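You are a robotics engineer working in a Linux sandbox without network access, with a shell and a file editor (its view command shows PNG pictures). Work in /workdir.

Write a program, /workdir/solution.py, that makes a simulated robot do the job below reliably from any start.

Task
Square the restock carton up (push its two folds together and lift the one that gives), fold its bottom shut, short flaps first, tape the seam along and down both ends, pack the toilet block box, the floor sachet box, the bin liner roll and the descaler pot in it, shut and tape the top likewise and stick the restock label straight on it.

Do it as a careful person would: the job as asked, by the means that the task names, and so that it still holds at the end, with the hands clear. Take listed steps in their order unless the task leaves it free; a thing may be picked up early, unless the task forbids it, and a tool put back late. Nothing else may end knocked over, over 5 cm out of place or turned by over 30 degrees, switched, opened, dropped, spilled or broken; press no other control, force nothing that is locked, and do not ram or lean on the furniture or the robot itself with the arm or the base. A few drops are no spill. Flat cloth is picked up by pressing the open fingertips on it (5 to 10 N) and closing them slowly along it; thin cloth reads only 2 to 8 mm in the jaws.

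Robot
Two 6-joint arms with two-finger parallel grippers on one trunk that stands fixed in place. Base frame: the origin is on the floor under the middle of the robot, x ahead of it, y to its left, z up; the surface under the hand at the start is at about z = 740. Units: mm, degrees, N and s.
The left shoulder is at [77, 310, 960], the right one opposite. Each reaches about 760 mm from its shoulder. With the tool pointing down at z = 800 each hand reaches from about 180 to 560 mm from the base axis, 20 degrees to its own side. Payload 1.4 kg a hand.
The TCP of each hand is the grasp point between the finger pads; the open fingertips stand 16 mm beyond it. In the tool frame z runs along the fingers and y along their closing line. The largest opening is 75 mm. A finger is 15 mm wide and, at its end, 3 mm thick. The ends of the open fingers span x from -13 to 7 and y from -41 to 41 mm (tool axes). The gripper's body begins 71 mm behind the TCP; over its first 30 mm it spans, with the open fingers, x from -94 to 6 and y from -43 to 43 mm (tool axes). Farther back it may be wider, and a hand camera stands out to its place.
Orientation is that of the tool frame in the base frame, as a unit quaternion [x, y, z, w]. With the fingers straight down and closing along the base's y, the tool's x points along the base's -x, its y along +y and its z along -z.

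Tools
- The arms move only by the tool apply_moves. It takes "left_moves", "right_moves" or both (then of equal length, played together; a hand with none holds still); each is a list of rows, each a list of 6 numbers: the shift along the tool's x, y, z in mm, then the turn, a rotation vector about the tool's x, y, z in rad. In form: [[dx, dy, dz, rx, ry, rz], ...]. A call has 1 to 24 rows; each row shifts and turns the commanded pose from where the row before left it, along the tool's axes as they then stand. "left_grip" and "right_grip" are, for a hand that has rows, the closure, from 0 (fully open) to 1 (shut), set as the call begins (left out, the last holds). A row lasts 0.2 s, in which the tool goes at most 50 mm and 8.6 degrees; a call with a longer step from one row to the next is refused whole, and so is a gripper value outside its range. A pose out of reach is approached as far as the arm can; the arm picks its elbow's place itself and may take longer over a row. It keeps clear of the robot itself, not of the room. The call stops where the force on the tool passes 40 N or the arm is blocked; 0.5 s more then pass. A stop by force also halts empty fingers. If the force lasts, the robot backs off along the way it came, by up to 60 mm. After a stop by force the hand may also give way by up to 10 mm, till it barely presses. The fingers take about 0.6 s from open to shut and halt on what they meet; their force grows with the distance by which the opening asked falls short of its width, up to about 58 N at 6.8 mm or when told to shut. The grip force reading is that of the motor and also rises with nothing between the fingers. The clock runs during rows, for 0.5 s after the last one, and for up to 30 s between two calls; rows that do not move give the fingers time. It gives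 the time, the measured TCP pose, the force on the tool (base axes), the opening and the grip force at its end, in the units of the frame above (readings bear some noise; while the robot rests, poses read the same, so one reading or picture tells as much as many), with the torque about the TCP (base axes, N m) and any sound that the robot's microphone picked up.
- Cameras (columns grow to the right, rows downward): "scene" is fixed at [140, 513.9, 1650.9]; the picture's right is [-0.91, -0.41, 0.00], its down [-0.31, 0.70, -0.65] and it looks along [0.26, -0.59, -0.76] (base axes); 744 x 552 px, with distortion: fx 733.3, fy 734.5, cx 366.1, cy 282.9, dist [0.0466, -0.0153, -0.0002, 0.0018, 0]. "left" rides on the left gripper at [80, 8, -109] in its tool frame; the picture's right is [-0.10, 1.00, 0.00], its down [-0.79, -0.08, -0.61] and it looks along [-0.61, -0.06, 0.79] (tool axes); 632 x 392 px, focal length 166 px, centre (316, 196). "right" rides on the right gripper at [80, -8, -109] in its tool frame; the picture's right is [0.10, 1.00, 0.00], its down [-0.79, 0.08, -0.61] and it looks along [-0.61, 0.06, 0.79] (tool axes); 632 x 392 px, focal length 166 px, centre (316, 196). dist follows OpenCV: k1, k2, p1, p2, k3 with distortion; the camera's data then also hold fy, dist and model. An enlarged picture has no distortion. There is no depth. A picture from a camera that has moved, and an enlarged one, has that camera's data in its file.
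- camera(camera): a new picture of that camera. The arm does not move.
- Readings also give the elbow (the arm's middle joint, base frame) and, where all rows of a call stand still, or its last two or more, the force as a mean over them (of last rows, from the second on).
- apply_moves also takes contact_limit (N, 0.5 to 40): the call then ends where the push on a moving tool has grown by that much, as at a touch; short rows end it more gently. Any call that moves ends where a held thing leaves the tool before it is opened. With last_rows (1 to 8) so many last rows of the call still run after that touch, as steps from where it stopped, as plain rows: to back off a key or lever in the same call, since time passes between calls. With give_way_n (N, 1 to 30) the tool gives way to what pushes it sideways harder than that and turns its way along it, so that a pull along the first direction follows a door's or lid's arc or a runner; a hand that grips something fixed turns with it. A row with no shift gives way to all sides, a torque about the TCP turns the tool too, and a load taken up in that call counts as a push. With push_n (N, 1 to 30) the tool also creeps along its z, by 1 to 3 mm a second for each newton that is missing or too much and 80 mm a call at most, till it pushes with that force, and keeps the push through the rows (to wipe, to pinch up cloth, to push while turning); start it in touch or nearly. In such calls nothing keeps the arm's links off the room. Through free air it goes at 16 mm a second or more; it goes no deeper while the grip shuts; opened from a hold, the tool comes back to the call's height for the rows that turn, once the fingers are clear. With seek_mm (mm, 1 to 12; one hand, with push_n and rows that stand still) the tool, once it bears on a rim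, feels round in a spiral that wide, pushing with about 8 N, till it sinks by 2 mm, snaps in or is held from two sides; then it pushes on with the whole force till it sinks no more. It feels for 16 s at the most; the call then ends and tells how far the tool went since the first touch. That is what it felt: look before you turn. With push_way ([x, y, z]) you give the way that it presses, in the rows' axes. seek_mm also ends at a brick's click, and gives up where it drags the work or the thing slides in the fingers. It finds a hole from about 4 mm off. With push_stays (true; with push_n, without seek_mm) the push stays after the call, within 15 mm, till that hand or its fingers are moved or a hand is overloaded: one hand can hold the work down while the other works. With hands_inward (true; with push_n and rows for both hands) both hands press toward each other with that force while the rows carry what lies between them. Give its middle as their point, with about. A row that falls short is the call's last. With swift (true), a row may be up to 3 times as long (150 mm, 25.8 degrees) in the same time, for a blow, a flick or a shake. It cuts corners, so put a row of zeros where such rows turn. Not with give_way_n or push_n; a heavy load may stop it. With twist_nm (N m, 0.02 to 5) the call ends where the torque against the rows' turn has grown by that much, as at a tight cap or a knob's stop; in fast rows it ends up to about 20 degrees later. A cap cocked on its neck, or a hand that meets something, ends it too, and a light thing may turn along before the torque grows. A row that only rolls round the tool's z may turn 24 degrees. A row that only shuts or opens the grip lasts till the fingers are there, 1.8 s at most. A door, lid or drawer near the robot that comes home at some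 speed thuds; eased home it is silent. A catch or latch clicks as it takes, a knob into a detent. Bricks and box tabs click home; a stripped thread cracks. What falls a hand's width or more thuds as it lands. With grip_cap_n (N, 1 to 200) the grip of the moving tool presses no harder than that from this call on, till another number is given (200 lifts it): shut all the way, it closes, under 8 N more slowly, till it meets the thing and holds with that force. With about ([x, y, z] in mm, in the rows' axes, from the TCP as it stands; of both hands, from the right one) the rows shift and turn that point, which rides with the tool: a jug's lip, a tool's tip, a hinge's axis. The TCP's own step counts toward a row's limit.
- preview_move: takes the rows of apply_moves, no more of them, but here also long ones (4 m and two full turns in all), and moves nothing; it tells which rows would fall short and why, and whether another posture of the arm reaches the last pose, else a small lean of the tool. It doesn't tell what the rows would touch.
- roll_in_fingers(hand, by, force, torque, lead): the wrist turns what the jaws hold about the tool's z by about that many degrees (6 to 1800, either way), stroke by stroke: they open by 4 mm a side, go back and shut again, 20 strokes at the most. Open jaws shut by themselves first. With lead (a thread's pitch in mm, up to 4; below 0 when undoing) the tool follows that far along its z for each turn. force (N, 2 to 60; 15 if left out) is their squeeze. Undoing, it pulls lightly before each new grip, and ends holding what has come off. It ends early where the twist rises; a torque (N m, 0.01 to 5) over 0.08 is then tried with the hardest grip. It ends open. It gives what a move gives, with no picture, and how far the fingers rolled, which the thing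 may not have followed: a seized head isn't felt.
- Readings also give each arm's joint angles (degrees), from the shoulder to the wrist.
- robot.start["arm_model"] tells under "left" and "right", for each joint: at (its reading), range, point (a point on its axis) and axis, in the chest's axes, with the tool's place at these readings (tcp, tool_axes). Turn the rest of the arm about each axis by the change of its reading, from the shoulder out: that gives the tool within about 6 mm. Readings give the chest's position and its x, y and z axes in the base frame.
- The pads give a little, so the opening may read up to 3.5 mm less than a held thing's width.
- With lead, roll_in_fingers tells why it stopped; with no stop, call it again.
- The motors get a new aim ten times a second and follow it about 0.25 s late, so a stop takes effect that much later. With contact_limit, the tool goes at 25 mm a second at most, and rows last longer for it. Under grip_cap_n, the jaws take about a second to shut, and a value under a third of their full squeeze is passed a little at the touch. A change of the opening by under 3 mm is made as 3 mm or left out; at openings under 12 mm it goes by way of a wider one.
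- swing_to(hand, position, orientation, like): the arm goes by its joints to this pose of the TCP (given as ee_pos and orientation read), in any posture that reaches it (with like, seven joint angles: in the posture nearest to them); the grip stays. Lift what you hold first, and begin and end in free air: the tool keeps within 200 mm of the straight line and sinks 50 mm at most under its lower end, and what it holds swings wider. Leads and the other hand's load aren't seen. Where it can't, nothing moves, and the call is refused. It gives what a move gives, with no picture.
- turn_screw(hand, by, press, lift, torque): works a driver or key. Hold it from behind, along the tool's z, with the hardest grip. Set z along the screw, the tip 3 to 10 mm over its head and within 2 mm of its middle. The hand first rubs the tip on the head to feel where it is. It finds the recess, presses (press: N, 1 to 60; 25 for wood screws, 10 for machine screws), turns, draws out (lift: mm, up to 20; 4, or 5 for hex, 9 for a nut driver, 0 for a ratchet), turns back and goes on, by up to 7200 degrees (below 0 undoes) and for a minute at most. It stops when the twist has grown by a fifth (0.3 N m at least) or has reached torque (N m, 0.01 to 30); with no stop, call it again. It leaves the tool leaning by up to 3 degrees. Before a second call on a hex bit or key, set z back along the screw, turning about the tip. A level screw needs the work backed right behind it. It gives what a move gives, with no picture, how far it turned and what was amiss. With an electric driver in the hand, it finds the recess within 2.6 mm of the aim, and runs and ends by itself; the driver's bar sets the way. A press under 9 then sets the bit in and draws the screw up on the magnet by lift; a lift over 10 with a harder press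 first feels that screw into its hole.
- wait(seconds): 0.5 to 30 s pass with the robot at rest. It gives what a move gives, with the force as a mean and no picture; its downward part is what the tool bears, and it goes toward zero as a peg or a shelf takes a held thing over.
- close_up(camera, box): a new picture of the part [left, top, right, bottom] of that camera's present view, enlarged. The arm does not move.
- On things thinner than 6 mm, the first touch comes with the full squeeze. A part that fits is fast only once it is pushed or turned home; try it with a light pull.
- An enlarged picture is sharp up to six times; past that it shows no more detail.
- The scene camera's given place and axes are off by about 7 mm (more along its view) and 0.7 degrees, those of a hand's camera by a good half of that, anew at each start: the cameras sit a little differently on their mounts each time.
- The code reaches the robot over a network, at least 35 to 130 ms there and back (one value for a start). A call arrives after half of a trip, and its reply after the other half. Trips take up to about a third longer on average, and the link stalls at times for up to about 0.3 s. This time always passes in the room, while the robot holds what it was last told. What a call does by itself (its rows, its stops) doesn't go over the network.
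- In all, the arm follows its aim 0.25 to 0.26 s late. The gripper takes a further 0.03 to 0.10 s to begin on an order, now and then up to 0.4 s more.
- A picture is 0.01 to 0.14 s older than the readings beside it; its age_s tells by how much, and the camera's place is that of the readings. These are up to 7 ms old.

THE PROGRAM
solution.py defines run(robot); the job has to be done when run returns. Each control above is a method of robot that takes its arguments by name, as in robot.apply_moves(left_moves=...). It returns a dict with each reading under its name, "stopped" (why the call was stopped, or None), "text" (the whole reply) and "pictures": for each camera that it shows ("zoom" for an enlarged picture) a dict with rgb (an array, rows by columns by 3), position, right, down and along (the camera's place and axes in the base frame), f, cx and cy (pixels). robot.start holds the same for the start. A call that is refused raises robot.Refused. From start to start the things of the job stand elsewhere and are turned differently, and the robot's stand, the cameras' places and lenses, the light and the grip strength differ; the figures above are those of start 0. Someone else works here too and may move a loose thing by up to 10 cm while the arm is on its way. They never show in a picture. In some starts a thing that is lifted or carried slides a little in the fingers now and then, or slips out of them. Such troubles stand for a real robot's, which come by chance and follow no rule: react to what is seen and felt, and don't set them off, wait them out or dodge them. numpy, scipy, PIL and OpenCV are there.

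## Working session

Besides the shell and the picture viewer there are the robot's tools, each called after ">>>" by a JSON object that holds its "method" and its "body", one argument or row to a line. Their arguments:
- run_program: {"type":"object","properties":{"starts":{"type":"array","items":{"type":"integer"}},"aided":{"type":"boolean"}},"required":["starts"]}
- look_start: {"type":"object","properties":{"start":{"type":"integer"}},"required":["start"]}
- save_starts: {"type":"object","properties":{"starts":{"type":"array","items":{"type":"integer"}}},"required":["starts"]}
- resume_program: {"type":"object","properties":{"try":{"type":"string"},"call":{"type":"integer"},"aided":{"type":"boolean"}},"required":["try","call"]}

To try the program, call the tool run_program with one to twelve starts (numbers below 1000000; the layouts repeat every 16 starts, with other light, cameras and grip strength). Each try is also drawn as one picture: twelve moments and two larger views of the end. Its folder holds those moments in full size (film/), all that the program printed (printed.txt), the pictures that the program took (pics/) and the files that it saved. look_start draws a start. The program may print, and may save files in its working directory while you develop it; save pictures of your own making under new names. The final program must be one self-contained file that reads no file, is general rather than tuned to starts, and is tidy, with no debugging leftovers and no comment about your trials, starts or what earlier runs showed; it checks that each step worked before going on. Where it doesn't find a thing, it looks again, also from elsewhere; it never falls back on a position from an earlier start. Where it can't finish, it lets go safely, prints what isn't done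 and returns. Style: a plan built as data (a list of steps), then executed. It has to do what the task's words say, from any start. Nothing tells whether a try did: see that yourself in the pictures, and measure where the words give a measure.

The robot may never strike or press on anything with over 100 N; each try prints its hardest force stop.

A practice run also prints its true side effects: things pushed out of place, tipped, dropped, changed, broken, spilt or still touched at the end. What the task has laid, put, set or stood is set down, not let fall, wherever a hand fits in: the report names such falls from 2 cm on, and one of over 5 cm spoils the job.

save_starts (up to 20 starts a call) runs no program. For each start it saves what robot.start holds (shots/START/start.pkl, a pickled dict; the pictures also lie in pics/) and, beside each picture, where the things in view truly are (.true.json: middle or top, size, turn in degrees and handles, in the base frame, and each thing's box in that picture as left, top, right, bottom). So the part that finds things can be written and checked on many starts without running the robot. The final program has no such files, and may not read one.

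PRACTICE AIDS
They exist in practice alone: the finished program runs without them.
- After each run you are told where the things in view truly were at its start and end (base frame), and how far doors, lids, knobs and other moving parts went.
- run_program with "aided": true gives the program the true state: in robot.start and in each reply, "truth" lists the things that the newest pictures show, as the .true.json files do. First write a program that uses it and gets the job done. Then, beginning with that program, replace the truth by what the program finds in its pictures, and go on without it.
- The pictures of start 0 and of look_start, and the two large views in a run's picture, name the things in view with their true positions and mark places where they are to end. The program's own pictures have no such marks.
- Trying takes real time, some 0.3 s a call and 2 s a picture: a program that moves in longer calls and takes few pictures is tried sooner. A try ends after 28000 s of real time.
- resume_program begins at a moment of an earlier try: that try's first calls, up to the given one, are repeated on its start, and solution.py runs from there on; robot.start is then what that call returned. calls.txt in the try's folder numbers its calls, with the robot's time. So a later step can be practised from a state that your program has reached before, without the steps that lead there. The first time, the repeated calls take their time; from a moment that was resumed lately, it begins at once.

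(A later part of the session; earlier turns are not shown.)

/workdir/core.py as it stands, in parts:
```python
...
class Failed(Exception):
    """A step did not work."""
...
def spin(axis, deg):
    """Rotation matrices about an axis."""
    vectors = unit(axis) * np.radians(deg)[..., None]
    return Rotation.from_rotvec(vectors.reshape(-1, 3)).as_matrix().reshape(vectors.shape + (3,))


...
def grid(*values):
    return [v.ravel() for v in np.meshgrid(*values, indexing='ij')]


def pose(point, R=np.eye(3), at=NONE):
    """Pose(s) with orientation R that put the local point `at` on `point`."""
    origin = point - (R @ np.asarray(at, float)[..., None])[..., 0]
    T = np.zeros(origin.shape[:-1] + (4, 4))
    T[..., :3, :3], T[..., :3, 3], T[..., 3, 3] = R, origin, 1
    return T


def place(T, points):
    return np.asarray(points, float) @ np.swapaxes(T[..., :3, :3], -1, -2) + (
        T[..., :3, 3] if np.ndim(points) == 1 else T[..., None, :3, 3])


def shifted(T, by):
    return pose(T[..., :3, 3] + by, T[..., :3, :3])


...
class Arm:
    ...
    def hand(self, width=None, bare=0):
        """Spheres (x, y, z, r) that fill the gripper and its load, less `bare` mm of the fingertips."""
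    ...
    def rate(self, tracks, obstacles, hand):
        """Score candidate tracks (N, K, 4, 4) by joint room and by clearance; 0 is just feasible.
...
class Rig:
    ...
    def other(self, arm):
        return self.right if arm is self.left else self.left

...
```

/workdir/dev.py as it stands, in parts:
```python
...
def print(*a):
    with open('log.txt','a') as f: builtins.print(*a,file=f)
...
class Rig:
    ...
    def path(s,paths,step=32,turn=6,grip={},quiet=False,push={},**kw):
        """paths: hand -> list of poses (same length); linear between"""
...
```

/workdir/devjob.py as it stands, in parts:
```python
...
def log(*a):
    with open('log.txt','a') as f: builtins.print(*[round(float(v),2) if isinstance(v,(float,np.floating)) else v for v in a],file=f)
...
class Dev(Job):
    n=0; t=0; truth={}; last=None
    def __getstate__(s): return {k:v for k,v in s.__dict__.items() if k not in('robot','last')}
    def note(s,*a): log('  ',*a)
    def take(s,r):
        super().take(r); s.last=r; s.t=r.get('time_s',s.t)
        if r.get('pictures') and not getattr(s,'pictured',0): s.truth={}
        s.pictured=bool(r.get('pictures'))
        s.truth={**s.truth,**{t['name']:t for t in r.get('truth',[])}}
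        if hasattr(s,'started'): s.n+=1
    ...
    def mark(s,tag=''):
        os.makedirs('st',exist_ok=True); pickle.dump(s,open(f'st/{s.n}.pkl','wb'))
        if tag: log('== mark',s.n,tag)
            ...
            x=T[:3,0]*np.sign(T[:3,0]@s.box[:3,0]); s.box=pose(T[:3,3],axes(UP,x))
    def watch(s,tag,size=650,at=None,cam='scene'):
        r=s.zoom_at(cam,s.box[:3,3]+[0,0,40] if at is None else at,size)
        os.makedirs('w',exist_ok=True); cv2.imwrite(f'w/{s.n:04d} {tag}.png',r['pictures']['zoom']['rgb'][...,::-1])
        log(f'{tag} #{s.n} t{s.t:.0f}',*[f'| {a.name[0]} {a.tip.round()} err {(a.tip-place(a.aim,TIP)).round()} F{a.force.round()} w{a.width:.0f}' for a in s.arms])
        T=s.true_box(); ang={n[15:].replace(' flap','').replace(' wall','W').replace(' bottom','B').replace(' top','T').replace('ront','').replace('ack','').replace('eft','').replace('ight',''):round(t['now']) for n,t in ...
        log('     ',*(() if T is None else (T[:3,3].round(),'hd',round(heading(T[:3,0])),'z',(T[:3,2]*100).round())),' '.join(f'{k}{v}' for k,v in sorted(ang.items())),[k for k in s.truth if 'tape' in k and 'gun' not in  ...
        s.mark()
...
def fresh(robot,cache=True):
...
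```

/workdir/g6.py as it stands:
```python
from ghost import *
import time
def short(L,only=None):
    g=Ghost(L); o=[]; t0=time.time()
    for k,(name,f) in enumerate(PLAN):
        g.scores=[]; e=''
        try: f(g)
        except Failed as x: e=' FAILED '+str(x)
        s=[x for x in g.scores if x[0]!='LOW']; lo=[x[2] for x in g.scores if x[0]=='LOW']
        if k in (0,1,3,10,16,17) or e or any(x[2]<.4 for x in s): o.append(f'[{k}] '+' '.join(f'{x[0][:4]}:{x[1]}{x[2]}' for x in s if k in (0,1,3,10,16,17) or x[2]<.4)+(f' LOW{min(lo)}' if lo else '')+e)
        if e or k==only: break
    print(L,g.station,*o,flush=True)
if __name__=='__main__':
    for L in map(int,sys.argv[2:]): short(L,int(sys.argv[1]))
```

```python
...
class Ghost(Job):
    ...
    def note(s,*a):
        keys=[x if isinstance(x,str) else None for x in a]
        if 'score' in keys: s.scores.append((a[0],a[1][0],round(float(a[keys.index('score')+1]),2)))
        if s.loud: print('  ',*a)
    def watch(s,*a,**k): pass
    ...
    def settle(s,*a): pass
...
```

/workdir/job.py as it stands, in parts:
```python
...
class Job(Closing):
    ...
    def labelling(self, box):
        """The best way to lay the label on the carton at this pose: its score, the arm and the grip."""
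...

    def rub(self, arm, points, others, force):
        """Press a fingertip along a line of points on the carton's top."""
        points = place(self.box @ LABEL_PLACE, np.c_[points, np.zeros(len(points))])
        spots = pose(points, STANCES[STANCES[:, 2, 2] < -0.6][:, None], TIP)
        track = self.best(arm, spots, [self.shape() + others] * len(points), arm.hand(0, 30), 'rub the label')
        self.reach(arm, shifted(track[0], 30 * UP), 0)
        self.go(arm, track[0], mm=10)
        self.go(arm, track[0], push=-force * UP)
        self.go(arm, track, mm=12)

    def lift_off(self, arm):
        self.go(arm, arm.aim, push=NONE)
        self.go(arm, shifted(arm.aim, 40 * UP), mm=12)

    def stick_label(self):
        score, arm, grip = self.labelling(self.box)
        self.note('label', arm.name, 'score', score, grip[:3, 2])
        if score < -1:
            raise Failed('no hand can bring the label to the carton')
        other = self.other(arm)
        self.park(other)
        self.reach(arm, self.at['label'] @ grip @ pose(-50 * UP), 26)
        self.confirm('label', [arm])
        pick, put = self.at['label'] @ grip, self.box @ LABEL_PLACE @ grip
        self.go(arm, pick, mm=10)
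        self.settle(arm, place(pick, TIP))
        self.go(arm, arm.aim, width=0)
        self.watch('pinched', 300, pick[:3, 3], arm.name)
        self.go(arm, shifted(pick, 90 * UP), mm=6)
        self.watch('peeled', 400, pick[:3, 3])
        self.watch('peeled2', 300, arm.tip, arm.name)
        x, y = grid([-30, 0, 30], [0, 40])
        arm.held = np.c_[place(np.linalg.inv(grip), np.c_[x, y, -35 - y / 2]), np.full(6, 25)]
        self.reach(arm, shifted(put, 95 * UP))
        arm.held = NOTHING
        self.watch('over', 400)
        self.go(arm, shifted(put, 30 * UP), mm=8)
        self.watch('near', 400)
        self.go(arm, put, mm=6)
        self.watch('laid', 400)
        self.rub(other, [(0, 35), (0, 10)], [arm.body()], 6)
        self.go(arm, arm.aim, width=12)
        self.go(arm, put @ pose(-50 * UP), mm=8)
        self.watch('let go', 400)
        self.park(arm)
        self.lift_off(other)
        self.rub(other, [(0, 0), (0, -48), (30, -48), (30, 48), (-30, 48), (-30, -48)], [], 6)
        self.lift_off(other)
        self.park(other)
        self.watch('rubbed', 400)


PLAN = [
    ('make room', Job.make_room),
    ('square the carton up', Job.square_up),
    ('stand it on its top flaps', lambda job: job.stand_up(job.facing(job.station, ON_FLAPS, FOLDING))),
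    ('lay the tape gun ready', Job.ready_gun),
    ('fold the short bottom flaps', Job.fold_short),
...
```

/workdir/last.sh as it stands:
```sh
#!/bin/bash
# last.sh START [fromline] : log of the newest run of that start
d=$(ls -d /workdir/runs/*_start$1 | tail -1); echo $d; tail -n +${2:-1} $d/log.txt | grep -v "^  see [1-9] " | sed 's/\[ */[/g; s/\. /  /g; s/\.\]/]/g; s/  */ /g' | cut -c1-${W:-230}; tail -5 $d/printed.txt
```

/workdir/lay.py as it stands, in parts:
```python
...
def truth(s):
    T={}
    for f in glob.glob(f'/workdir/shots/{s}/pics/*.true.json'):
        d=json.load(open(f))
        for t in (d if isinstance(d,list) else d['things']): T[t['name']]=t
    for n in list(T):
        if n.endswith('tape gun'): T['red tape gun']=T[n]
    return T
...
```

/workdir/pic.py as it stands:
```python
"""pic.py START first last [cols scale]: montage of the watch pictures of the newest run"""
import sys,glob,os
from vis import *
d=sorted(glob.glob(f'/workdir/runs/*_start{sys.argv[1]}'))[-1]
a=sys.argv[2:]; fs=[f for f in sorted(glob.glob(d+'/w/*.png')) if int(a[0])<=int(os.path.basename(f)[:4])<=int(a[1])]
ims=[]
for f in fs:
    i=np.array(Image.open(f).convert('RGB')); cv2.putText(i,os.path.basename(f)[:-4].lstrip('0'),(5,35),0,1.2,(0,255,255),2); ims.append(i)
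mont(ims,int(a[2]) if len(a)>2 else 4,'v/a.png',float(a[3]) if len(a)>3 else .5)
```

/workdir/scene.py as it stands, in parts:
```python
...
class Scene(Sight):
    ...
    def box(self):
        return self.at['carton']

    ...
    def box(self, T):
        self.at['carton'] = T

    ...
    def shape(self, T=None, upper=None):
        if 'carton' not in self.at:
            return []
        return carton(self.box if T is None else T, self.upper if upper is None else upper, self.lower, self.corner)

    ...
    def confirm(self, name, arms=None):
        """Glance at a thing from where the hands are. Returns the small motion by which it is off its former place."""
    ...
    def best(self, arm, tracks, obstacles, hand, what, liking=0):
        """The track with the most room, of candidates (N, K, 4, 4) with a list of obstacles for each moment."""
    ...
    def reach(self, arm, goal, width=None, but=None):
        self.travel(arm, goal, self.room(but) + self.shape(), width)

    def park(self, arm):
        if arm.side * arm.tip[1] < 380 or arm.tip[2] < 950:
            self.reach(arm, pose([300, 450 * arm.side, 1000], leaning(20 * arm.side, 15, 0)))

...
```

```bash
cd /workdir && python3 - <<'E'
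s=open('job.py').read()
a=s.index("    def stick_label(self):"); b=s.index("PLAN = [")
new='''    def stick_label(self):
        score, arm, grip = self.labelling(self.box)
        self.note('label', arm.name, 'score', score, grip[:3, 2])
        if score < -1:
            raise Failed('no hand can bring the label to the carton')
        self.park(self.other(arm))
        self.reach(arm, self.at['label'] @ grip @ pose(-50 * UP), 26)
        self.confirm('label', [arm])
        pick, laid = self.at['label'] @ grip, self.box @ LABEL_PLACE
        self.go(arm, pick, mm=10)
        self.settle(arm, place(pick, TIP))
        self.go(arm, shifted(arm.aim, 3 * UP), width=0)
        self.watch('pinched', 300, pick[:3, 3], arm.name)
        self.go(arm, shifted(pick, 95 * UP), mm=6)
        self.watch('peeled', 400, pick[:3, 3])
        self.watch('peeled2', 300, arm.tip, arm.name)
        x, y = grid([-30, 0, 30], [0, 30])
        arm.held = np.c_[place(np.linalg.inv(grip), np.c_[x, y - 10, -25 - y]), np.full(6, 22)]
        droop = np.array([60, 44, 33, 22, 11, 0])
        way = laid @ pose(np.c_[0 * droop, 97 - 97 * cos(droop.clip(0, 44)), 105 * sin(droop)]) @ grip
        self.reach(arm, way[0])
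        arm.held = NOTHING
        self.watch('over', 400)
        self.go(arm, way[1:3], mm=6)
        self.watch('near', 400)
        self.go(arm, way[3:], mm=6)
        self.watch('laid', 400)
        self.go(arm, arm.aim, push=-4 * UP)
        self.watch('pressed', 400)
        self.go(arm, arm.aim, push=NONE, width=12)
        self.watch('opened', 400)
        self.go(arm, way[-1] @ pose(-50 * UP), mm=8)
        self.watch('let go', 400)
        self.rub(arm, [(0, 0), (0, -48), (30, -48), (30, 48), (-30, 48), (-30, -48)], [], 6)
        self.lift_off(arm)
        self.park(arm)
        self.watch('rubbed', 400)


'''
open('job.py','w').write(s[:a]+new+s[b:])
s=open('devjob.py').read()
s=s.replace("[k for k in s.truth if 'tape' in k and 'gun' not in k] or '')","*[(k[:5],t['centre'],t['yaw'],t['tilt']) for k,t in s.truth.items() if any(k.endswith(n) for n in s.shown)])")
s=s.replace("n=0; t=0; truth={}; last=None","n=0; t=0; truth={}; last=None; shown=()")
s=s.replace("    def watch(s,tag,size=650,at=None,cam='scene'):\n","    def watch(s,tag,size=650,at=None,cam='scene'):\n        s.shown={'pack':tuple(GOODS),'stick_label':('restock label',)}.get(next((f.name for f in traceback.extract_stack() if f.name in('pack','stick_label')),''),())\n")
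open('devjob.py','w').write(s)
E
cat > solution.py <<'E'
import sys; sys.path.insert(0,'/workdir')
from devjob import *
def label(j):
    flat=j.at['flat carton']
    x,turn=grid([-150,-100,-50,0],np.arange(0,360,20))
    laid=flat@pose(np.c_[x,0*x,0*x+12],spin(UP,turn))
    boxes=laid@np.linalg.inv(LABEL_PLACE)
    j.upper=j.lower=SHUT; j.box=boxes[0]
    j.box=max(boxes,key=lambda b:j.labelling(b)[0]); log(j.box@LABEL_PLACE)
    try: j.stick_label()
    except Failed as e: log('FAILED',e)
    del j.at['carton']; j.upper=j.lower=STRAIGHT
    for a in j.arms: j.park(a)
@guard
def run(robot):
    j=fresh(robot); j.mark('stock')
    if os.getcwd().endswith('t9'): label(j)
    for k,(name,f) in enumerate(PLAN):
        log('#####',k,name,'t',j.t); f(j); j.mark(name)
E
cat > /tmp/t.py <<'E'
import sys; sys.path.insert(0,'/workdir')
from ghost import *
import importlib
g=Ghost(9); g.loud=True
flat=g.at['flat carton']
x,turn=grid([-150,-100,-50,0],np.arange(0,360,20))
boxes=flat@pose(np.c_[x,0*x,0*x+12],spin(UP,turn))@np.linalg.inv(LABEL_PLACE)
g.upper=g.lower=SHUT; g.box=boxes[0]
g.box=max(boxes,key=lambda b:g.labelling(b)[0]); g.stick_label(); print(g.scores)
E
python3 /tmp/t.py; V=1 python3 g6.py 17 2 9
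```

```text
   label left score 0.79 [ 0.   0.8 -0.6]
   rub the label left score -1.6 room -24.0 z [ 0.  0. -1.]
2 [ 420. -130.] [0] carr:f0.94 [1] squa:b1.33 [3] carr:t0.98 [6] bend:l0.28 [10] pack:f0.96 pack:d0.69 pack:t0.68 carr:b0.65 pack:b0.65 [12] bend:l0.15 [13] bend:l0.28 [16] move:l1.13 move:r0.73 [17] labe:l0.86 rub :l1.68
9 [ 470. -130.] [0] carr:t0.4 carr:f0.65 carr:d0.43 [1] squa:b1.13 [3] carr:t0.84 [6] bend:l0.28 [10] pack:f0.65 pack:t0.63 carr:b0.65 pack:b0.65 pack:d0.16 [12] bend:l0.15 [13] bend:l0.28 [16] move:l1.25 move:r0.72 [17] labe:r0.86 rub :r2.08Traceback (most recent call last):
  File "/tmp/t.py", line 9, in <module>
    g.box=max(boxes,key=lambda b:g.labelling(b)[0]); g.stick_label(); print(g.scores)
                                                     ~~~~~~~~~~~~~^^
  File "/workdir/job.py", line 491, in stick_label
    self.rub(arm, [(0, 0), (0, -48), (30, -48), (30, 48), (-30, 48), (-30, -48)], [], 6)
    ~~~~~~~~^^^^^^^^^^^^^^^^^^^^^^^^^^^^^^^^^^^^^^^^^^^^^^^^^^^^^^^^^^^^^^^^^^^^^^^^^^^^
  File "/workdir/job.py", line 448, in rub
    track = self.best(arm, spots, [self.shape() + others] * len(points), arm.hand(0, 30), 'rub the label')
  File "/workdir/scene.py", line 90, in best
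    raise Failed(f'the {arm.name} hand cannot reach to {what}')
core.Failed: the left hand cannot reach to rub the label
```

```bash
cd /workdir && python3 - <<'E'
s=open('job.py').read()
a=s.index("    def rub(self"); b=s.index("    def stick_label(self):")
new='''    def rub(self, points, force):
        """Press a fingertip along a line of points on the label."""
        points = place(self.box @ LABEL_PLACE, np.c_[points, np.zeros(len(points))])
        spots = pose(points, STANCES[STANCES[:, 2, 2] < -0.75][:, None], TIP)
        shapes = [self.shape()] * len(points)
        arm = max(self.arms, key=lambda arm: arm.rate(spots, shapes, arm.hand(0, 30)).max())
        track = self.best(arm, spots, shapes, arm.hand(0, 30), 'rub the label')
        self.park(self.other(arm))
        self.reach(arm, shifted(track[0], 30 * UP), 0)
        self.go(arm, track[0], mm=10)
        self.go(arm, track[0], push=-force * UP)
        self.go(arm, track, mm=12)
        self.go(arm, arm.aim, push=NONE)
        self.go(arm, shifted(arm.aim, 40 * UP), mm=12)
        self.park(arm)

'''
s=s[:a]+new+s[b:]
s=s.replace("""        self.rub(arm, [(0, 0), (0, -48), (30, -48), (30, 48), (-30, 48), (-30, -48)], [], 6)
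        self.lift_off(arm)
        self.park(arm)
""","""        self.rub([(0, 30), (0, -48), (30, -48), (30, 48), (-30, 48), (-30, -48)], 5)
""")
open('job.py','w').write(s)
E
python3 /tmp/t.py
```

```text
   label left score 0.79 [ 0.   0.8 -0.6]
   rub the label right score 2.0833333333333335 room 33.0 z [ 0.2  0.  -1. ]
[('label', 'l', 0.79), ('LOW', 'l', 1.6), ('LOW', 'l', 2.4), ('rub the label', 'r', 2.08)]
```

>>> {"method": "run_program", "body": {
  "starts": [2,9],
  "aided": true
}}

```text
start 2: the program ran to its end; ended at 628 s after 317 calls; force stops 1, the hardest at 41 N; side effects: restock carton back top is still touched; restock carton right top is still touched; picture: runs/059_start2/film.png
truly, at the start (base frame, mm): restock carton middle [373.0, -120.0, 742.0], turned -97.0 degrees; toilet block box middle [296.0, 132.0, 760.0], turned -75.0 degrees; restock carton inside top [329.0, -114.0, 828.0], turned -97.0 degrees; floor sachet box middle [403.0, 83.0, 758.0], turned -142.0 degrees; bin liner roll middle [275.0, 302.0, 758.0], turned -86.0 degrees; descaler pot middle [372.0, 310.0, 760.0], turned 21.0 degrees; restock label middle [579.0, 194.0, 815.0], turned -105.0 degrees; restock carton left bottom flap middle [288.0, -74.0, 749.0], turned to 0.0 degrees (shut 90.0, open 0.0); restock carton front bottom flap middle [280.0, -108.0, 742.0], turned to 0.0 degrees (shut 90.0, open 0.0); restock carton left wall middle [378.0, -85.0, 749.0], turned to 2.0 degrees (shut 90.0, open 0.0); restock carton back bottom flap middle [258.0, -277.0, 752.0], turned to 0.0 degrees (shut 90.0, open 0.0); label feeder middle [604.0, 187.0, 777.0], turned -105.0 degrees; restock carton left top flap middle [467.0, -97.0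, 749.0], turned to 0.0 degrees (shut 90.0, open 0.0); restock carton front top flap middle [466.0, -132.0, 742.0], turned to 0.0 degrees (shut 90.0, open 0.0); restock carton back wall middle [352.0, -288.0, 752.0], turned to 178.0 degrees (shut 90.0, open 0.0); restock carton right bottom flap middle [258.0, -312.0, 745.0], turned to -0.0 degrees (shut 90.0, open 0.0)
truly, at the end (base frame, mm): restock carton middle [489.0, 48.0, 792.0], turned -86.0 degrees; toilet block box middle [454.0, 53.0, 789.0], turned 103.0 degrees; restock carton inside top [400.0, 41.0, 753.0], turned -86.0 degrees; floor sachet box middle [451.0, -28.0, 768.0], turned 101.0 degrees; bin liner roll middle [375.0, 40.0, 773.0], turned -79.0 degrees; descaler pot middle [400.0, -46.0, 774.0], turned -66.0 degrees; restock label middle [579.0, 194.0, 815.0], turned -105.0 degrees; restock carton back top flap middle [328.0, 42.0, 897.0], turned to 7.0 degrees (shut 90.0, open 0.0); restock carton right top flap middle [415.0, -41.0, 869.0], turned to 55.2 degrees (shut 90.0, open 0.0); restock carton front top flap middle [496.0, 49.0, 886.0], turned to -1.2 degrees (shut 90.0, open 0.0); restock carton left top flap middle [399.0, 123.0, 847.0], turned to 86.5 degrees (shut 90.0, open 0.0); restock carton back wall middle [316.0, 41.0, 804.0], turned to 88.0 degrees (shut 90.0, open 0.0); restock carton right wall middle [411.0, -77.0, 798.0], turned to 92.0 degrees (shut 90.0, open 0.0); restock carton front bottom flap middle [443.0, 45.0, 744.0], turned to 90.0 degrees (shut 90.0, open 0.0); restock carton back bottom flap middle [356.0, 44.0, 750.0], turned to 90.0 degrees (shut 90.0, open 0.0); restock carton left wall middle [394.0, 166.0, 798.0], turned to 92.0 degrees (shut 90.0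, open 0.0)
truly, parts that move: restock carton left bottom flap turns from 90 (shut) to 0 (open) degrees: 0 at the start, 0 to 140.6 on the way, 89.7 at the end; restock carton front bottom flap turns from 90 (shut) to 0 (open) degrees: 0 at the start, -1.5 to 90.3 on the way, 90 at the end; restock carton left wall turns from 90 (shut) to 0 (open) degrees: 2 at the start, 2 to 135 on the way, 92 at the end; restock carton back bottom flap turns from 90 (shut) to 0 (open) degrees: 0 at the start, -4.7 to 90.1 on the way, 90 at the end; restock carton left top flap turns from 90 (shut) to 0 (open) degrees: 0 at the start, 0 to 155.9 on the way, 86.5 at the end; restock carton front top flap turns from 90 (shut) to 0 (open) degrees: 0 at the start, -1.2 to 1.8 on the way, -1.2 at the end; restock carton back wall turns from 90 (shut) to 0 (open) degrees: 178 at the start, 45 to 178 on the way, 88 at the end; restock carton right bottom flap turns from 90 (shut) to 0 (open) degrees: -0 at the start, -0 to 135.9 on the way, 89.7 at the end

start 9: the program ran to its end; ended at 134 s after 82 calls; force stops 0; side effects: none; picture: runs/059_start9/film.png
truly, at the start (base frame, mm): restock carton middle [520.0, -235.0, 742.0], turned -90.0 degrees; toilet block box middle [388.0, -42.0, 760.0], turned -91.0 degrees; restock carton inside top [475.0, -235.0, 828.0], turned -90.0 degrees; floor sachet box middle [515.0, -21.0, 758.0], turned 132.0 degrees; bin liner roll middle [508.0, 161.0, 758.0], turned -145.0 degrees; descaler pot middle [609.0, 25.0, 760.0], turned 66.0 degrees; restock label middle [695.0, 15.0, 815.0], turned -90.0 degrees; restock carton left bottom flap middle [430.0, -200.0, 749.0], turned to 0.0 degrees (shut 90.0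, open 0.0); restock carton front bottom flap middle [426.0, -235.0, 742.0], turned to 0.0 degrees (shut 90.0, open 0.0); restock carton left wall middle [520.0, -200.0, 749.0], turned to 2.0 degrees (shut 90.0, open 0.0); restock carton back bottom flap middle [426.0, -405.0, 752.0], turned to 0.0 degrees (shut 90.0, open 0.0); restock carton back wall middle [520.0, -405.0, 752.0], turned to 178.0 degrees (shut 90.0, open 0.0); restock carton left top flap middle [610.0, -200.0, 749.0], turned to 0.0 degrees (shut 90.0, open 0.0); restock carton front top flap middle [614.0, -235.0, 742.0], turned to 0.0 degrees (shut 90.0, open 0.0); restock carton back top flap middle [614.0, -405.0, 752.0], turned to 0.0 degrees (shut 90.0, open 0.0)
truly, at the end (base frame, mm): restock carton middle [505.0, -148.0, 742.0], turned -84.0 degrees; toilet block box middle [393.0, 178.0, 760.0], turned 60.0 degrees; restock carton inside top [461.0, -153.0, 828.0], turned -84.0 degrees; floor sachet box middle [617.0, 225.0, 758.0], turned 161.0 degrees; bin liner roll middle [508.0, 161.0, 758.0], turned -145.0 degrees; descaler pot middle [572.0, 88.0, 761.0], turned 66.0 degrees; restock label middle [506.0, -186.0, 753.0], turned -144.0 degrees; red tape gun middle [549.0, -671.0, 769.0], turned 10.0 degrees; restock carton right wall middle [527.0, -352.0, 745.0], turned to 2.0 degrees (shut 90.0, open 0.0); restock carton right bottom flap middle [437.0, -361.0, 745.0], turned to -0.0 degrees (shut 90.0, open 0.0); restock carton left wall middle [502.0, -113.0, 749.0], turned to 2.0 degrees (shut 90.0, open 0.0); restock carton back wall middle [523.0, -317.0, 752.0], turned to 178.0 degrees (shut 90.0, open 0.0); restock carton right top flap middle [616.0, -342.0, 745.0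], turned to -0.0 degrees (shut 90.0, open 0.0); restock carton back bottom flap middle [430.0, -327.0, 752.0], turned to 0.0 degrees (shut 90.0, open 0.0); restock carton left bottom flap middle [412.0, -122.0, 748.0], turned to 0.2 degrees (shut 90.0, open 0.0); restock carton left top flap middle [591.0, -104.0, 749.0], turned to 0.0 degrees (shut 90.0, open 0.0)
truly, parts that move: restock carton left bottom flap turns from 90 (shut) to 0 (open) degrees: 0 at the start, 0 to 0.2 on the way, 0.2 at the end; restock carton front bottom flap turns from 90 (shut) to 0 (open) degrees: 0 at the start, 0 to 0.1 on the way, 0.1 at the end; restock carton left wall turns from 90 (shut) to 0 (open) degrees: 2 at the start, 2 to 2 on the way, 2 at the end; restock carton back bottom flap turns from 90 (shut) to 0 (open) degrees: 0 at the start, 0 to 0 on the way, 0 at the end; restock carton back wall turns from 90 (shut) to 0 (open) degrees: 178 at the start, 178 to 178 on the way, 178 at the end; restock carton left top flap turns from 90 (shut) to 0 (open) degrees: 0 at the start, 0 to 0 on the way, 0 at the end; restock carton front top flap turns from 90 (shut) to 0 (open) degrees: 0 at the start, 0 to 0 on the way, 0 at the end; restock carton back top flap turns from 90 (shut) to 0 (open) degrees: 0 at the start, 0 to 0 on the way, 0 at the end
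```

```bash
cd /workdir; W=250 ./last.sh 2 | sed -n '/tape the bottom t/,$p' | head -120
```

```text
##### 7 tape the bottom t 229.7
 see 11 tape gun 1 [599 -509 769] 31 [76 51] ERR [-1 3 0] 0.7
gripped #133 t243 | l [364 -64 934] err [-2 3 4] F[-1 2 18] w44 | r [414 -579 754] err [-2 -0 -2] F[2 -1 2] w22
 [426 -125 876] hd 139 z [0 0 -100] bB90 bT1 bW92 fB90 lB90 lT0 lW88 rB90
(-133.0, -66.0, 80.0, 5.0, 0.0) #137 roller [-134.6 2.1 -65.9] err [-1.6 2.1 0.1] gam 80 tilt [0.1 0 ] F [-11.3 -1.4 -2.3] w 21.8 L [83 -6 58] rip 0 
(-133.0, -7.0, 80.0, 5.0, -0.8) #138 roller [-134.9 2.1 -11.2] err [-0.3 2.1 -4.2] gam 80 tilt [0.9 0.2] F [-4.7 1.2 -7.4] w 21.8 L [83 -6 58] rip 1 
(-111.0, 28.0, 90.0, 0.0, 0.0) #139 roller [-108.5 3.8 26.3] err [4.1 3.8 -1.7] gam 89 tilt [0.1 0.4] F [-5.1 -2.3 -1.9] w 21.8 L [84 -5 58] rip 0 
(-111.0, 11.0, 90.0, 0.0, 7.0) #140 roller [-115.5 -4.2 19.9] err [-2.9 -4.2 8.9] gam 91 tilt [-0 -1.3] F [-1.5 1.1 5.1] w 21.8 L [84 -5 58] rip 1 
(-60.0, 11.0, 92.0, 0.5, 7.0) #141 roller [-67.8 -1.1 21 ] err [-6.2 -1.1 1.1] gam 93 tilt [0.5 -0.5] F [-7 -3.1 5.3] w 21.8 L [83 -5 58] rip 1 
(10.0, 11.0, 95.0, 0.5, 7.0) #142 roller [5.2 0.4 21.9] err [-3.3 0.4 2 ] gam 96 tilt [0.2 -0.7] F [-0.9 -0.3 0.5] w 21.8 L [83 -5 58] rip 2 
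 hold the carton left score 1.18 room 22.0 z [0.1 -0.6 -0.8]
half #148 t278 | l [444 -65 934] err [-1 2 3] F[2 -1 10] w0 | r [438 -119 1147] err [-1 -2 2] F[2 -0 3] w22
 [426 -126 876] hd 139 z [1 0 -100] bB90 bT0 bW92 fB90 lB90 lW88 rB90 rW88
(112.0, 11.0, 128.0, 0.5, 7.0) #150 roller [108.3 0.8 20.7] err [-2.1 0.8 0.8] gam 129 tilt [0.3 -0.1] F [-1.9 -0.3 3.7] w 21.8 L [22 -57 57] rip 4 
(148.0, -16.0, 155.0, 0.0, 0.0) #152 roller [148.9 0.6 -9.8] err [2.5 0.6 -2.8] gam 154 tilt [-3.2 -0.2] F [-4.2 2.9 -3.1] w 21.8 L [22 -56 57] rip 0 
(134.0, -16.0, 155.0, -4.5, 0.0) #153 roller [140.1 -2.6 -5.5] err [7.7 -2.6 1.6] gam 153 tilt [-3.5 -1.4] F [11.4 -2.9 -4.5] w 21.8 L [24 -57 55] rip 1 
(134.0, -66.0, 155.0, -4.5, 0.5) #154 roller [141.9 -0.6 -59 ] err [1.8 -0.6 -1.9] gam 154 tilt [-3.4 -0.3] F [1.5 -1.5 -0.8] w 21.8 L [24 -57 55] rip 1 
 rips 1 8 2
 >> 155 299.1 ['heard: snap']
(136.2, -64.0, 130.0, -4.5, 0.0) #155 roller [138.4 0.9 -51.9] err [-4 0.9 3.2] gam 130 tilt [0.7 -0.8] F [4.4 -1.5 -6.7] w 21.8 L [24 -56 55] rip 0 SNAP
(165.0, 35.0, 115.0, 0.0, 0.0) #156 roller [172.5 1.9 44.1] err [1.4 1.9 0.2] gam 114 tilt [-0.3 -0.3] F [1.5 -0.1 -7.2] w 21.8 L [21 -56 58] rip 0 
taped #159 t307 | l [447 -65 974] err [2 2 3] F[-10 6 -4] w0 | r [261 28 1163] err [-1 -3 1] F[-0 -0 -7] w22
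 [427 -125 876] hd 139 z [1 0 -100] bB90 bT1 bW92 fB90 lB90 lW88 rB90 rW88
lowered #167 t326 | l [301 452 991] err [-3 1 4] F[1 0 -1] w0 | r [413 -582 757] err [-2 -4 1] F[-2 2 2] w22
 [427 -125 877] hd 139 z [-1 0 -100] fT2 rB90 rT0 rW88
 see 12 carton 1 [421 -122 876] 140 [56 26] ERR [-4 3 -0] 0.7
taped2 #172 t331 | l [301 452 992] err [-3 1 4] F[2 0 2] w0 | r [461 -329 966] err [-3 -3 -3] F[-0 -0 -1] w60
 [426 -125 876] hd 139 z [-0 -0 -100] bB90 bW92 fB90 fT2 lB90 rB90 rT0 rW88
== mark 172 tape the bottom
##### 8 lay the carton on its side t 331.2
 turn the carton left score 1.1 room 18.0 z [0.8 -0.5 -0.3]
 turn the carton right score 1.18 room 18.0 z [0.4 0.8 -0.3]
turned #180 t353 | l [416 -13 931] err [0 -2 3] F[-5 4 2] w75 | r [489 -234 953] err [-6 15 -3] F[-2 1 2] w0
 [384 -141 831] hd 80 z [-99 17 -1] bB90 bW92 fB90 fT1 lB90 lT0 lW88 rB90 rW88
set down #184 t358 | l [408 12 859] err [-0 2 2] F[2 -1 -2] w75 | r [499 -271 882] err [-2 -1 -3] F[-3 4 1] w0
 [390 -141 829] hd 78 z [-98 20 1] bB90 bW92 fB90 fT1 lB90 lT0 lW88 rB90 rW88
 see 13 carton 2 [388 -110 827] 130 [56 8] ERR [-2 31 -2] 52.1
 see 14 carton 4 [390 -145 827] 80 [58 26] ERR [-0 -3 -2] 1.1
== mark 190 lay the carton on its side
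##### 9 stand it on its bottom t 364.2
 stand up right score 1.63 top 80 z [0.7 -0.1 -0.7]
 see 15 carton 1 [392 -146 827] 79 [48 18] ERR [2 -4 -2] 0.5
pinched #198 t392 | l [301 453 994] err [-3 2 7] F[2 0 -0] w75 | r [456 -159 967] err [-2 -2 -3] F[-2 -2 0] w3
 [460 -155 839] hd 80 z [-70 12 70] bT1 fB90 fT0 lB90 lT0 lW88 rB90 rT0 rW88
tipped #201 t398 | l [301 453 995] err [-3 2 7] F[1 -0 -1] w75 | r [470 -119 917] err [-4 -2 -4] F[-8 -4 -4] w3
 [400 -127 808] hd 102 z [-19 -5 98] bT1 fB90 fT-1 lB90 lT0 lW88 rB90 rT0 rW88
 see 16 carton 1 [410 -126 793] 105 [47 20] ERR [2 2 1] 0.7
== mark 207 stand it on its bottom
##### 10 pack the goods t 405.5
 pack floor sachet box score 0.88 left
 see 17 floor sachet box 1 [437 225 758] 100 [76 30] ERR [-2 2 0] 0.0
gripped #213 t420 | l [437 211 754] err [-2 1 -0] F[0 -0 3] w48 | r [302 -454 987] err [-2 -3 -0] F[2 -0 1] w44
 [408 -127 792] hd 104 z [-1 -1 100] bT1 fB90 lB90 lT0 lW88 rT0 rW88 ('toile', [296.0, 132.0, 760.0], -75.0, 0) ('floor', [437.0, 223.0, 758.0], 99.0, 0) ('bin l', [275.0, 302.0, 758.0], -86.0, 0) ('desca', [372.0, 310.0, 760.0], 21.0, 0)
lowered #219 t432 | l [465 -182 769] err [-1 4 1] F[1 -2 2] w48 | r [302 -454 987] err [-2 -3 -0] F[2 -1 1] w44
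 [407 -128 793] hd 104 z [-0 -0 100] bB90 bT1 bW92 fB90 fT-1 lB90 rB90 rT0 rW88 ('toile', [296.0, 132.0, 760.0], -75.0, 0) ('floor', [458.0, -170.0, 769.0], 118.0, 10) ('bin l', [275.0, 302.0, 758.0], -86.0, 0) ('desca', [372.0, 310.0, 760.0], 21.0, 
packed #222 t437 | l [443 -164 987] err [3 -1 4] F[-4 5 -2] w55 | r [302 -454 987] err [-2 -3 -0] F[0 -1 1] w44
 [408 -127 792] hd 104 z [-0 -0 100] bT1 bW92 fB90 fT-1 lT0 lW88 rB90 rT0 rW88 ('toile', [296.0, 132.0, 760.0], -75.0, 0) ('floor', [459.0, -170.0, 765.0], 118.0, 0) ('bin l', [275.0, 302.0, 758.0], -86.0, 0) ('desca', [372.0, 310.0, 760.0], 21.0, 0)
 pack descaler pot score 0.69 left
 see 18 descaler pot 1 [373 309 760] 0 [80 56] ERR [1 -1 0] -21.0
gripped #228 t450 | l [378 310 760] err [-5 1 -0] F[0 1 1] w51 | r [301 -454 987] err [-3 -3 -0] F[1 -1 0] w44
 [408 -128 792] hd 104 z [-1 -1 100] bT1 bW92 lB90 lT0 lW88 rT0 rW88 ('toile', [296.0, 132.0, 760.0], -75.0, 0) ('floor', [459.0, -170.0, 765.0], 118.0, 0) ('bin l', [275.0, 302.0, 758.0], -86.0, 0) ('desca', [372.0, 312.0, 761.0], 21.0, 0)
lowered #234 t462 | l [412 -207 793] err [9 -7 22] F[4 -4 5] w51 | r [301 -454 987] err [-3 -3 -1] F[1 -1 0] w44
 [405 -124 792] hd 104 z [0 0 100] bB90 bT1 bW92 fB90 fT-1 lT117 rB90 rT0 rW88 ('toile', [296.0, 132.0, 760.0], -75.0, 0) ('floor', [457.0, -167.0, 765.0], 118.0, 0) ('bin l', [275.0, 302.0, 758.0], -86.0, 0) ('desca', [410.0, -198.0, 792.0], -52.0, 
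packed #237 t467 | l [413 -169 986] err [3 1 -3] F[1 -2 -0] w59 | r [301 -454 987] err [-3 -3 -1] F[1 -0 1] w44
 [401 -118 792] hd 104 z [1 1 100] bB90 bT1 bW92 fT-1 lT63 lW88 rB90 rT0 rW88 ('toile', [296.0, 132.0, 760.0], -75.0, 0) ('floor', [453.0, -161.0, 765.0], 118.0, 0) ('bin l', [275.0, 302.0, 758.0], -86.0, 0) ('desca', [406.0, -193.0, 768.0], -52.0, 0
 carry toilet block box score 0.81 left [305 85] 20
 see 19 toilet block box 1 [295 129 760] -75 [76 62] ERR [-1 -3 0] 0.1
gripped #242 t477 | l [292 130 756] err [-2 2 1] F[0 1 2] w52 | r [301 -454 987] err [-3 -3 -1] F[0 0 0] w44
 [401 -117 793] hd 104 z [-0 -0 100] bB90 bT1 bW92 fB90 lB90 lT63 lW88 rT0 ('toile', [294.0, 132.0, 760.0], -75.0, 0) ('floor', [453.0, -161.0, 765.0], 118.0, 0) ('bin l', [275.0, 302.0, 758.0], -86.0, 0) ('desca', [406.0, -193.0, 768.0], -52.0, 0)
lowered #248 t486 | l [303 88 756] err [-3 3 1] F[-3 3 4] w52 | r [301 -454 987] err [-3 -3 -1] F[1 -1 0] w44
 [402 -117 792] hd 104 z [-0 -0 100] bB90 bT1 bW92 fB90 fT-1 lB90 lT63 lW88 rT0 ('toile', [305.0, 91.0, 761.0], 20.0, 1) ('floor', [453.0, -161.0, 765.0], 118.0, 0) ('bin l', [275.0, 302.0, 758.0], -86.0, 0) ('desca', [406.0, -193.0, 768.0], -52.0, 0
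 pack toilet block box score 0.68 right
 see 20 toilet block box 1 [307 92 760] 20 [78 43] ERR [2 1 0] -0.4
gripped #257 t506 | l [302 453 993] err [-2 1 5] F[0 -1 -1] w75 | r [310 95 753] err [-3 0 -4] F[-2 -4 2] w52
 [402 -117 793] hd 104 z [0 0 100] bB90 bT1 bW92 fB90 fT-1 lB90 lT63 lW88 rB90 ('toile', [306.0, 90.0, 760.0], 20.0, 0) ('floor', [453.0, -161.0, 765.0], 118.0, 0) ('bin l', [275.0, 302.0, 758.0], -86.0, 0) ('desca', [406.0, -193.0, 768.0], -52.0, 0)
lowered #263 t518 | l [302 453 993] err [-2 2 6] F[1 0 -1] w75 | r [428 -60 779] err [1 3 10] F[0 0 7] w52
 [402 -117 793] hd 104 z [0 0 100] bB90 bT1 bW92 fB90 fT-1 lB90 lT156 lW88 rB90 ('toile', [428.0, -69.0, 792.0], 101.0, 18) ('floor', [452.0, -158.0, 769.0], 118.0, 10) ('bin l', [275.0, 302.0, 758.0], -86.0, 0) ('desca', [406.0, -193.0, 768.0], -52.
packed #266 t523 | l [302 453 994] err [-2 2 6] F[1 -2 -1] w75 | r [413 -94 980] err [-3 -2 -4] F[-4 -0 -3] w59
 [402 -116 792] hd 104 z [-1 -1 100] bT1 bW92 fB90 fT-1 lB90 lT133 lW88 rT0 rW88 ('toile', [433.0, -102.0, 788.0], 106.0, 26) ('floor', [456.0, -177.0, 765.0], 115.0, 0) ('bin l', [275.0, 302.0, 758.0], -86.0, 0) ('desca', [406.0, -193.0, 768.0], -52
 carry bin liner roll score 0.65 left [305 85] 20
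 see 21 bin liner roll 1 [271 300 758] 93 [76 42] ERR [-4 -2 0] -0.6
gripped #272 t535 | l [267 301 753] err [-4 -0 2] F[0 0 3] w44 | r [303 -454 987] err [-1 -3 -1] F[2 -1 1] w59
 [402 -117 792] hd 104 z [-1 -1 100] bT1 bW92 lB90 lT133 lW88 rT0 rW88 ('toile', [433.0, -102.0, 788.0], 106.0, 26) ('floor', [456.0, -177.0, 765.0], 115.0, 0) ('bin l', [270.0, 302.0, 758.0], -86.0, 1) ('desca', [406.0, -193.0, 768.0], -52.0, 0)
lowered #278 t544 | l [303 88 753] err [-3 2 2] F[1 -0 4] w44 | r [302 -454 987] err [-2 -3 -1] F[1 -0 1] w59
 [402 -117 792] hd 104 z [-0 -0 100] bB90 bT1 bW92 fB90 fT-1 lB90 lT133 lW88 rT0 ('toile', [433.0, -102.0, 788.0], 106.0, 26) ('floor', [456.0, -177.0, 765.0], 115.0, 0) ('bin l', [304.0, 90.0, 758.0], -160.0, 0) ('desca', [406.0, -193.0, 768.0], -52
 pack bin liner roll score 0.65 right
 see 22 bin liner roll 1 [311 94 758] 20 [76 38] ERR [7 4 0] -0.4
gripped #287 t565 | l [301 452 992] err [-3 0 5] F[1 -1 -4] w68 | r [314 94 752] err [-2 -2 -1] F[-1 1 2] w44
 [402 -117 793] hd 104 z [0 0 100] bB90 bT1 bW92 fB90 fT-1 lB90 lT133 lW88 rB90 ('toile', [433.0, -102.0, 788.0], 106.0, 26) ('floor', [456.0, -177.0, 765.0], 115.0, 0) ('bin l', [304.0, 88.0, 758.0], -160.0, 0) ('desca', [406.0, -193.0, 768.0], -52.
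lowered #293 t577 | l [301 452 993] err [-3 0 6] F[1 1 -1] w68 | r [368 -95 760] err [-4 -10 -1] F[1 -1 3] w44
 [401 -117 793] hd 104 z [-0 -0 100] bB90 bT1 bW92 fB90 lB90 lT148 lW88 rB90 rW88 ('toile', [440.0, -96.0, 787.0], 114.0, 26) ('floor', [457.0, -177.0, 765.0], 115.0, 0) ('bin l', [373.0, -110.0, 769.0], -76.0, 3) ('desca', [406.0, -193.0, 768.0], -5
packed #296 t582 | l [301 452 994] err [-3 1 6] F[1 -1 -2] w68 | r [388 -108 975] err [-2 -5 -1] F[-3 -1 -3] w51
 [402 -117 793] hd 104 z [-0 0 100] bB90 bT1 bW92 fB90 fT-1 lT135 lW88 rT-1 rW88 ('toile', [449.0, -96.0, 788.0], 106.0, 27) ('floor', [457.0, -177.0, 765.0], 115.0, 0) ('bin l', [377.0, -126.0, 765.0], -74.0, 0) ('desca', [410.0, -206.0, 768.0], -52
== mark 296 pack the goods
##### 11 fold the short top flaps t 581.8
 fold a short flap left score 0.75 z [0.5 -0.4 -0.8] [0.5 -0.4 -0.8]
 fold a short flap right score 1.0 z [0.1 0.6 -0.8] [0.1 0.6 -0.8]
short in #301 t597 | l [379 -65 836] err [-14 -2 29] F[-2 -3 25] w0 | r [420 -194 836] err [-6 -7 28] F[-7 -5 26] w0
 [389 -71 792] hd 101 z [1 1 100] bB90 bT2 bW92 fT-1 lT133 lW88 rB90 rT15 rW88
free #303 t599 | l [390 -55 884] err [-0 -1 1] F[-0 0 -3] w0 | r [427 -201 882] err [-1 -4 -1] F[1 -0 -2] w0
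 [389 -68 792] hd 100 z [0 0 100] bB90 bT2 bW92 fT-1 lB90 lT133 lW88 rT4 rW88
 see 23 carton 2 [397 -74 793] 96 [57 13] ERR [8 -6 1] -4.4
 see 24 carton 4 [396 -65 793] 100 [59 18] ERR [6 3 1] -0.7
== mark 309 fold the short top flaps
##### 12 fold the near top flap t 603.9
 hold the short flaps right score 1.23 room 18.0 z [-0.2 0.6 -0.8]
 bend a long flap left score 0.15 room 8.0 z [0.2 -0.9 -0.3]
 >> 317 628.1 ['stopped in row 13 (left hand): the force on the tool passed its limit at 41 N (the readings are from after the stop); the commanded pose is now the measured one']
^^^^^^^^^^^^^^^^^^^^^^^^^^
 File "/workdir/core.py", line 398, in go
 self.move({arm: track}, None if push is None else {arm: np.asarray(push, float)},
 ~~~~~~~~~^^^^^^^^^^^^^^^^^^^^^^^^^^^^^^^^^^^^^^^^^^^^^^^^^^^^^^^^^^^^^^^^^^^^^^^^
 None if width is None else {arm: width}, **options)
 ^^^^^^^^^^^^^^^^^^^^^^^^^^^^^^^^^^^^^^^^^^^^^^^^^^^
 File "/workdir/core.py", line 379, in move
 raise Failed(f"the robot stopped: {reply['stopped'] or 'a pose was out of reach'}")
core.Failed: the robot stopped: stopped in row 13 (left hand): the force on the tool passed its limit at 41 N (the readings are from after the stop); the commanded pose is now the measured one
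```

```bash
cd /workdir && W=200 ./last.sh 9 | sed 's/bB0.*W2//' | head -60
```

```text
/workdir/runs/059_start9
== mark 0 stock
[[-0.9 0.5 0 517.8]
 [-0.5 -0.9 0 -285.2]
 [0 0 1 754 ]
 [0 0 0 1 ]]
 label left score 0.79 [0 0.8 -0.6]
pinched #8 t14 | l [662 7 819] err [1 2 1] F[2 -4 0] w7 | r [306 -451 989] err [2 0 2] F[1 2 -0] w75
 [520 -303 715] hd 90 z [100 -0 0]  ('resto', [689.0, 14.0, 836.0], -90.0, 35)
peeled #10 t18 | l [661 8 903] err [-1 1 -7] F[-1 -0 -3] w0 | r [306 -451 990] err [2 0 2] F[0 0 -1] w75
 [520 -303 715] hd 90 z [100 -0 0]  ('resto', [681.0, 14.0, 873.0], -90.0, 48)
peeled2 #11 t18 | l [661 8 903] err [-1 1 -7] F[-1 -0 -3] w0 | r [306 -451 990] err [2 0 2] F[0 0 -1] w75
 [520 -303 715] hd 90 z [100 -0 0]  ('resto', [681.0, 14.0, 873.0], -90.0, 48)
over #13 t22 | l [510 -274 849] err [-1 -0 4] F[2 -4 1] w0 | r [306 -451 990] err [2 0 2] F[0 1 -1] w75
 [520 -303 715] hd 90 z [100 -0 0]  ('resto', [528.0, -284.0, 817.0], -149.0, 47)
near #15 t24 | l [503 -263 802] err [-2 1 -9] F[6 -9 -2] w0 | r [306 -452 990] err [2 -0 2] F[-0 2 -1] w75
 [520 -303 715] hd 90 z [100 -0 0]  ('resto', [522.0, -282.0, 781.0], -150.0, 29)
laid #17 t27 | l [499 -254 765] err [1 -3 11] F[-3 4 5] w0 | r [306 -452 990] err [2 -0 3] F[1 0 -2] w75
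 [521 -305 715] hd 90 z [100 -0 0]  ('resto', [520.0, -277.0, 764.0], -150.0, 2)
pressed #19 t28 | l [498 -255 763] err [-0 -5 9] F[-8 9 9] w0 | r [306 -452 990] err [2 -0 3] F[-1 0 -1] w75
 [522 -305 715] hd 90 z [100 -0 0]  ('resto', [521.0, -278.0, 764.0], -150.0, 2)
opened #21 t29 | l [499 -255 766] err [1 -5 12] F[-2 3 1] w12 | r [306 -452 990] err [2 -0 3] F[0 0 -1] w75
 [521 -305 715] hd 90 z [100 -0 -0]  ('resto', [520.0, -276.0, 761.0], -150.0, 2)
let go #23 t32 | l [473 -215 777] err [-4 1 -7] F[3 -6 -3] w12 | r [306 -452 990] err [2 -0 3] F[-0 0 -1] w75
 [505 -271 715] hd 93 z [100 6 -0]  ('resto', [501.0, -243.0, 763.0], -147.0, 2)
 rub the label right score 2.08 room 37.0 z [0.4 0 -0.9]
rubbed #34 t60 | l [301 451 985] err [-3 -1 -2] F[2 1 1] w12 | r [305 -451 988] err [1 0 -0] F[5 -2 3] w0
 [508 -224 709] hd 79 z [99 2 -15] bB0 bT0 bW178 fB0 lB0 ('resto', [507.0, -184.0, 753.0], -145.0, 2)
##### 0 make room t 59.8
 station [470 -130] flat [-0 0 0 0 0 -0]
 carry toilet block box score 0.4 left [395 175] 60
gripped #40 t72 | l [367 2 752] err [-2 2 -3] F[-4 4 0] w52 | r [304 -451 987] err [0 0 -0] F[3 -1 1] w0
 [513 -214 715] hd 96 z [100 10 1] 
lowered #47 t84 | l [393 179 752] err [-2 3 -3] F[1 0 2] w52 | r [303 -451 987] err [-1 0 -1] F[2 -1 1] w0
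 [519 -210 725] hd 107 z [98 17 13] 
 carry floor sachet box score 0.65 left [620 220] 160
gripped #54 t96 | l [508 12 752] err [-2 0 -0] F[-2 1 2] w48 | r [303 -451 987] err [-1 0 -1] F[2 -0 1] w0
 [513 -216 715] hd 96 z [99 10 0] 
lowered #60 t104 | l [625 219 752] err [-1 1 -1] F[3 -1 2] w48 | r [303 -451 987] err [-1 1 -1] F[1 -1 1] w0
 [518 -211 725] hd 108 z [98 18 12] 
 carry descaler pot score 0.43 left [575 85] 0
gripped #67 t114 | l [617 19 757] err [-2 0 -3] F[-0 -0 0] w50 | r [303 -451 987] err [-1 1 -1] F[2 -1 0] w0
 [513 -216 715] hd 96 z [99 10 0] 
lowered #73 t121 | l [580 85 756] err [-4 -0 -4] F[0 -1 4] w50 | r [303 -451 987] err [-1 0 -0] F[2 -1 1] w0
 [513 -216 715] hd 96 z [99 10 0] 
== mark 75 make room
##### 1 square the carton up t 123.2
 square both score 1.01
Traceback (most recent call last):
 File "/workdir/devjob.py", line 90, in run
 try: f(robot)
 ~^^^^^^^
 File "solution.py", line 19, in run
 log('#####',k,name,'t',j.t); f(j); j.mark(name)
 ~^^^
 File "/workdir/job.py", line 96, in square_up
 self.confirm('flat carton')
 ~~~~~~~~~~~~^^^^^^^^^^^^^^^
 File "/workdir/scene.py", line 72, in confirm
 raise Failed(f'the {name} was not where it had been')
```

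```bash
cd /workdir && ls runs/059_start2/w | tr '\n' ' ' && python3 pic.py 2 159 303 4 .5
```

```text
0006 gripped.png 0012 lowered.png 0031 lifted.png 0035 pressed.png 0037 over.png 0050 pinched.png 0053 tipped.png 0065 gripped.png 0071 lowered.png 0078 short in.png 0080 free.png 0094 bent.png 0098 turned.png 0107 near shut.png 0116 bent.png 0124 held.png 0133 gripped.png 0148 half.png 0159 taped.png 0167 lowered.png 0172 taped2.png 0180 turned.png 0184 set down.png 0198 pinched.png 0201 tipped.png 0213 gripped.png 0219 lowered.png 0222 packed.png 0228 gripped.png 0234 lowered.png 0237 packed.png 0242 gripped.png 0248 lowered.png 0257 gripped.png 0263 lowered.png 0266 packed.png 0272 gripped.png 0278 lowered.png 0287 gripped.png 0293 lowered.png 0296 packed.png 0301 short in.png 0303 free.png 
```

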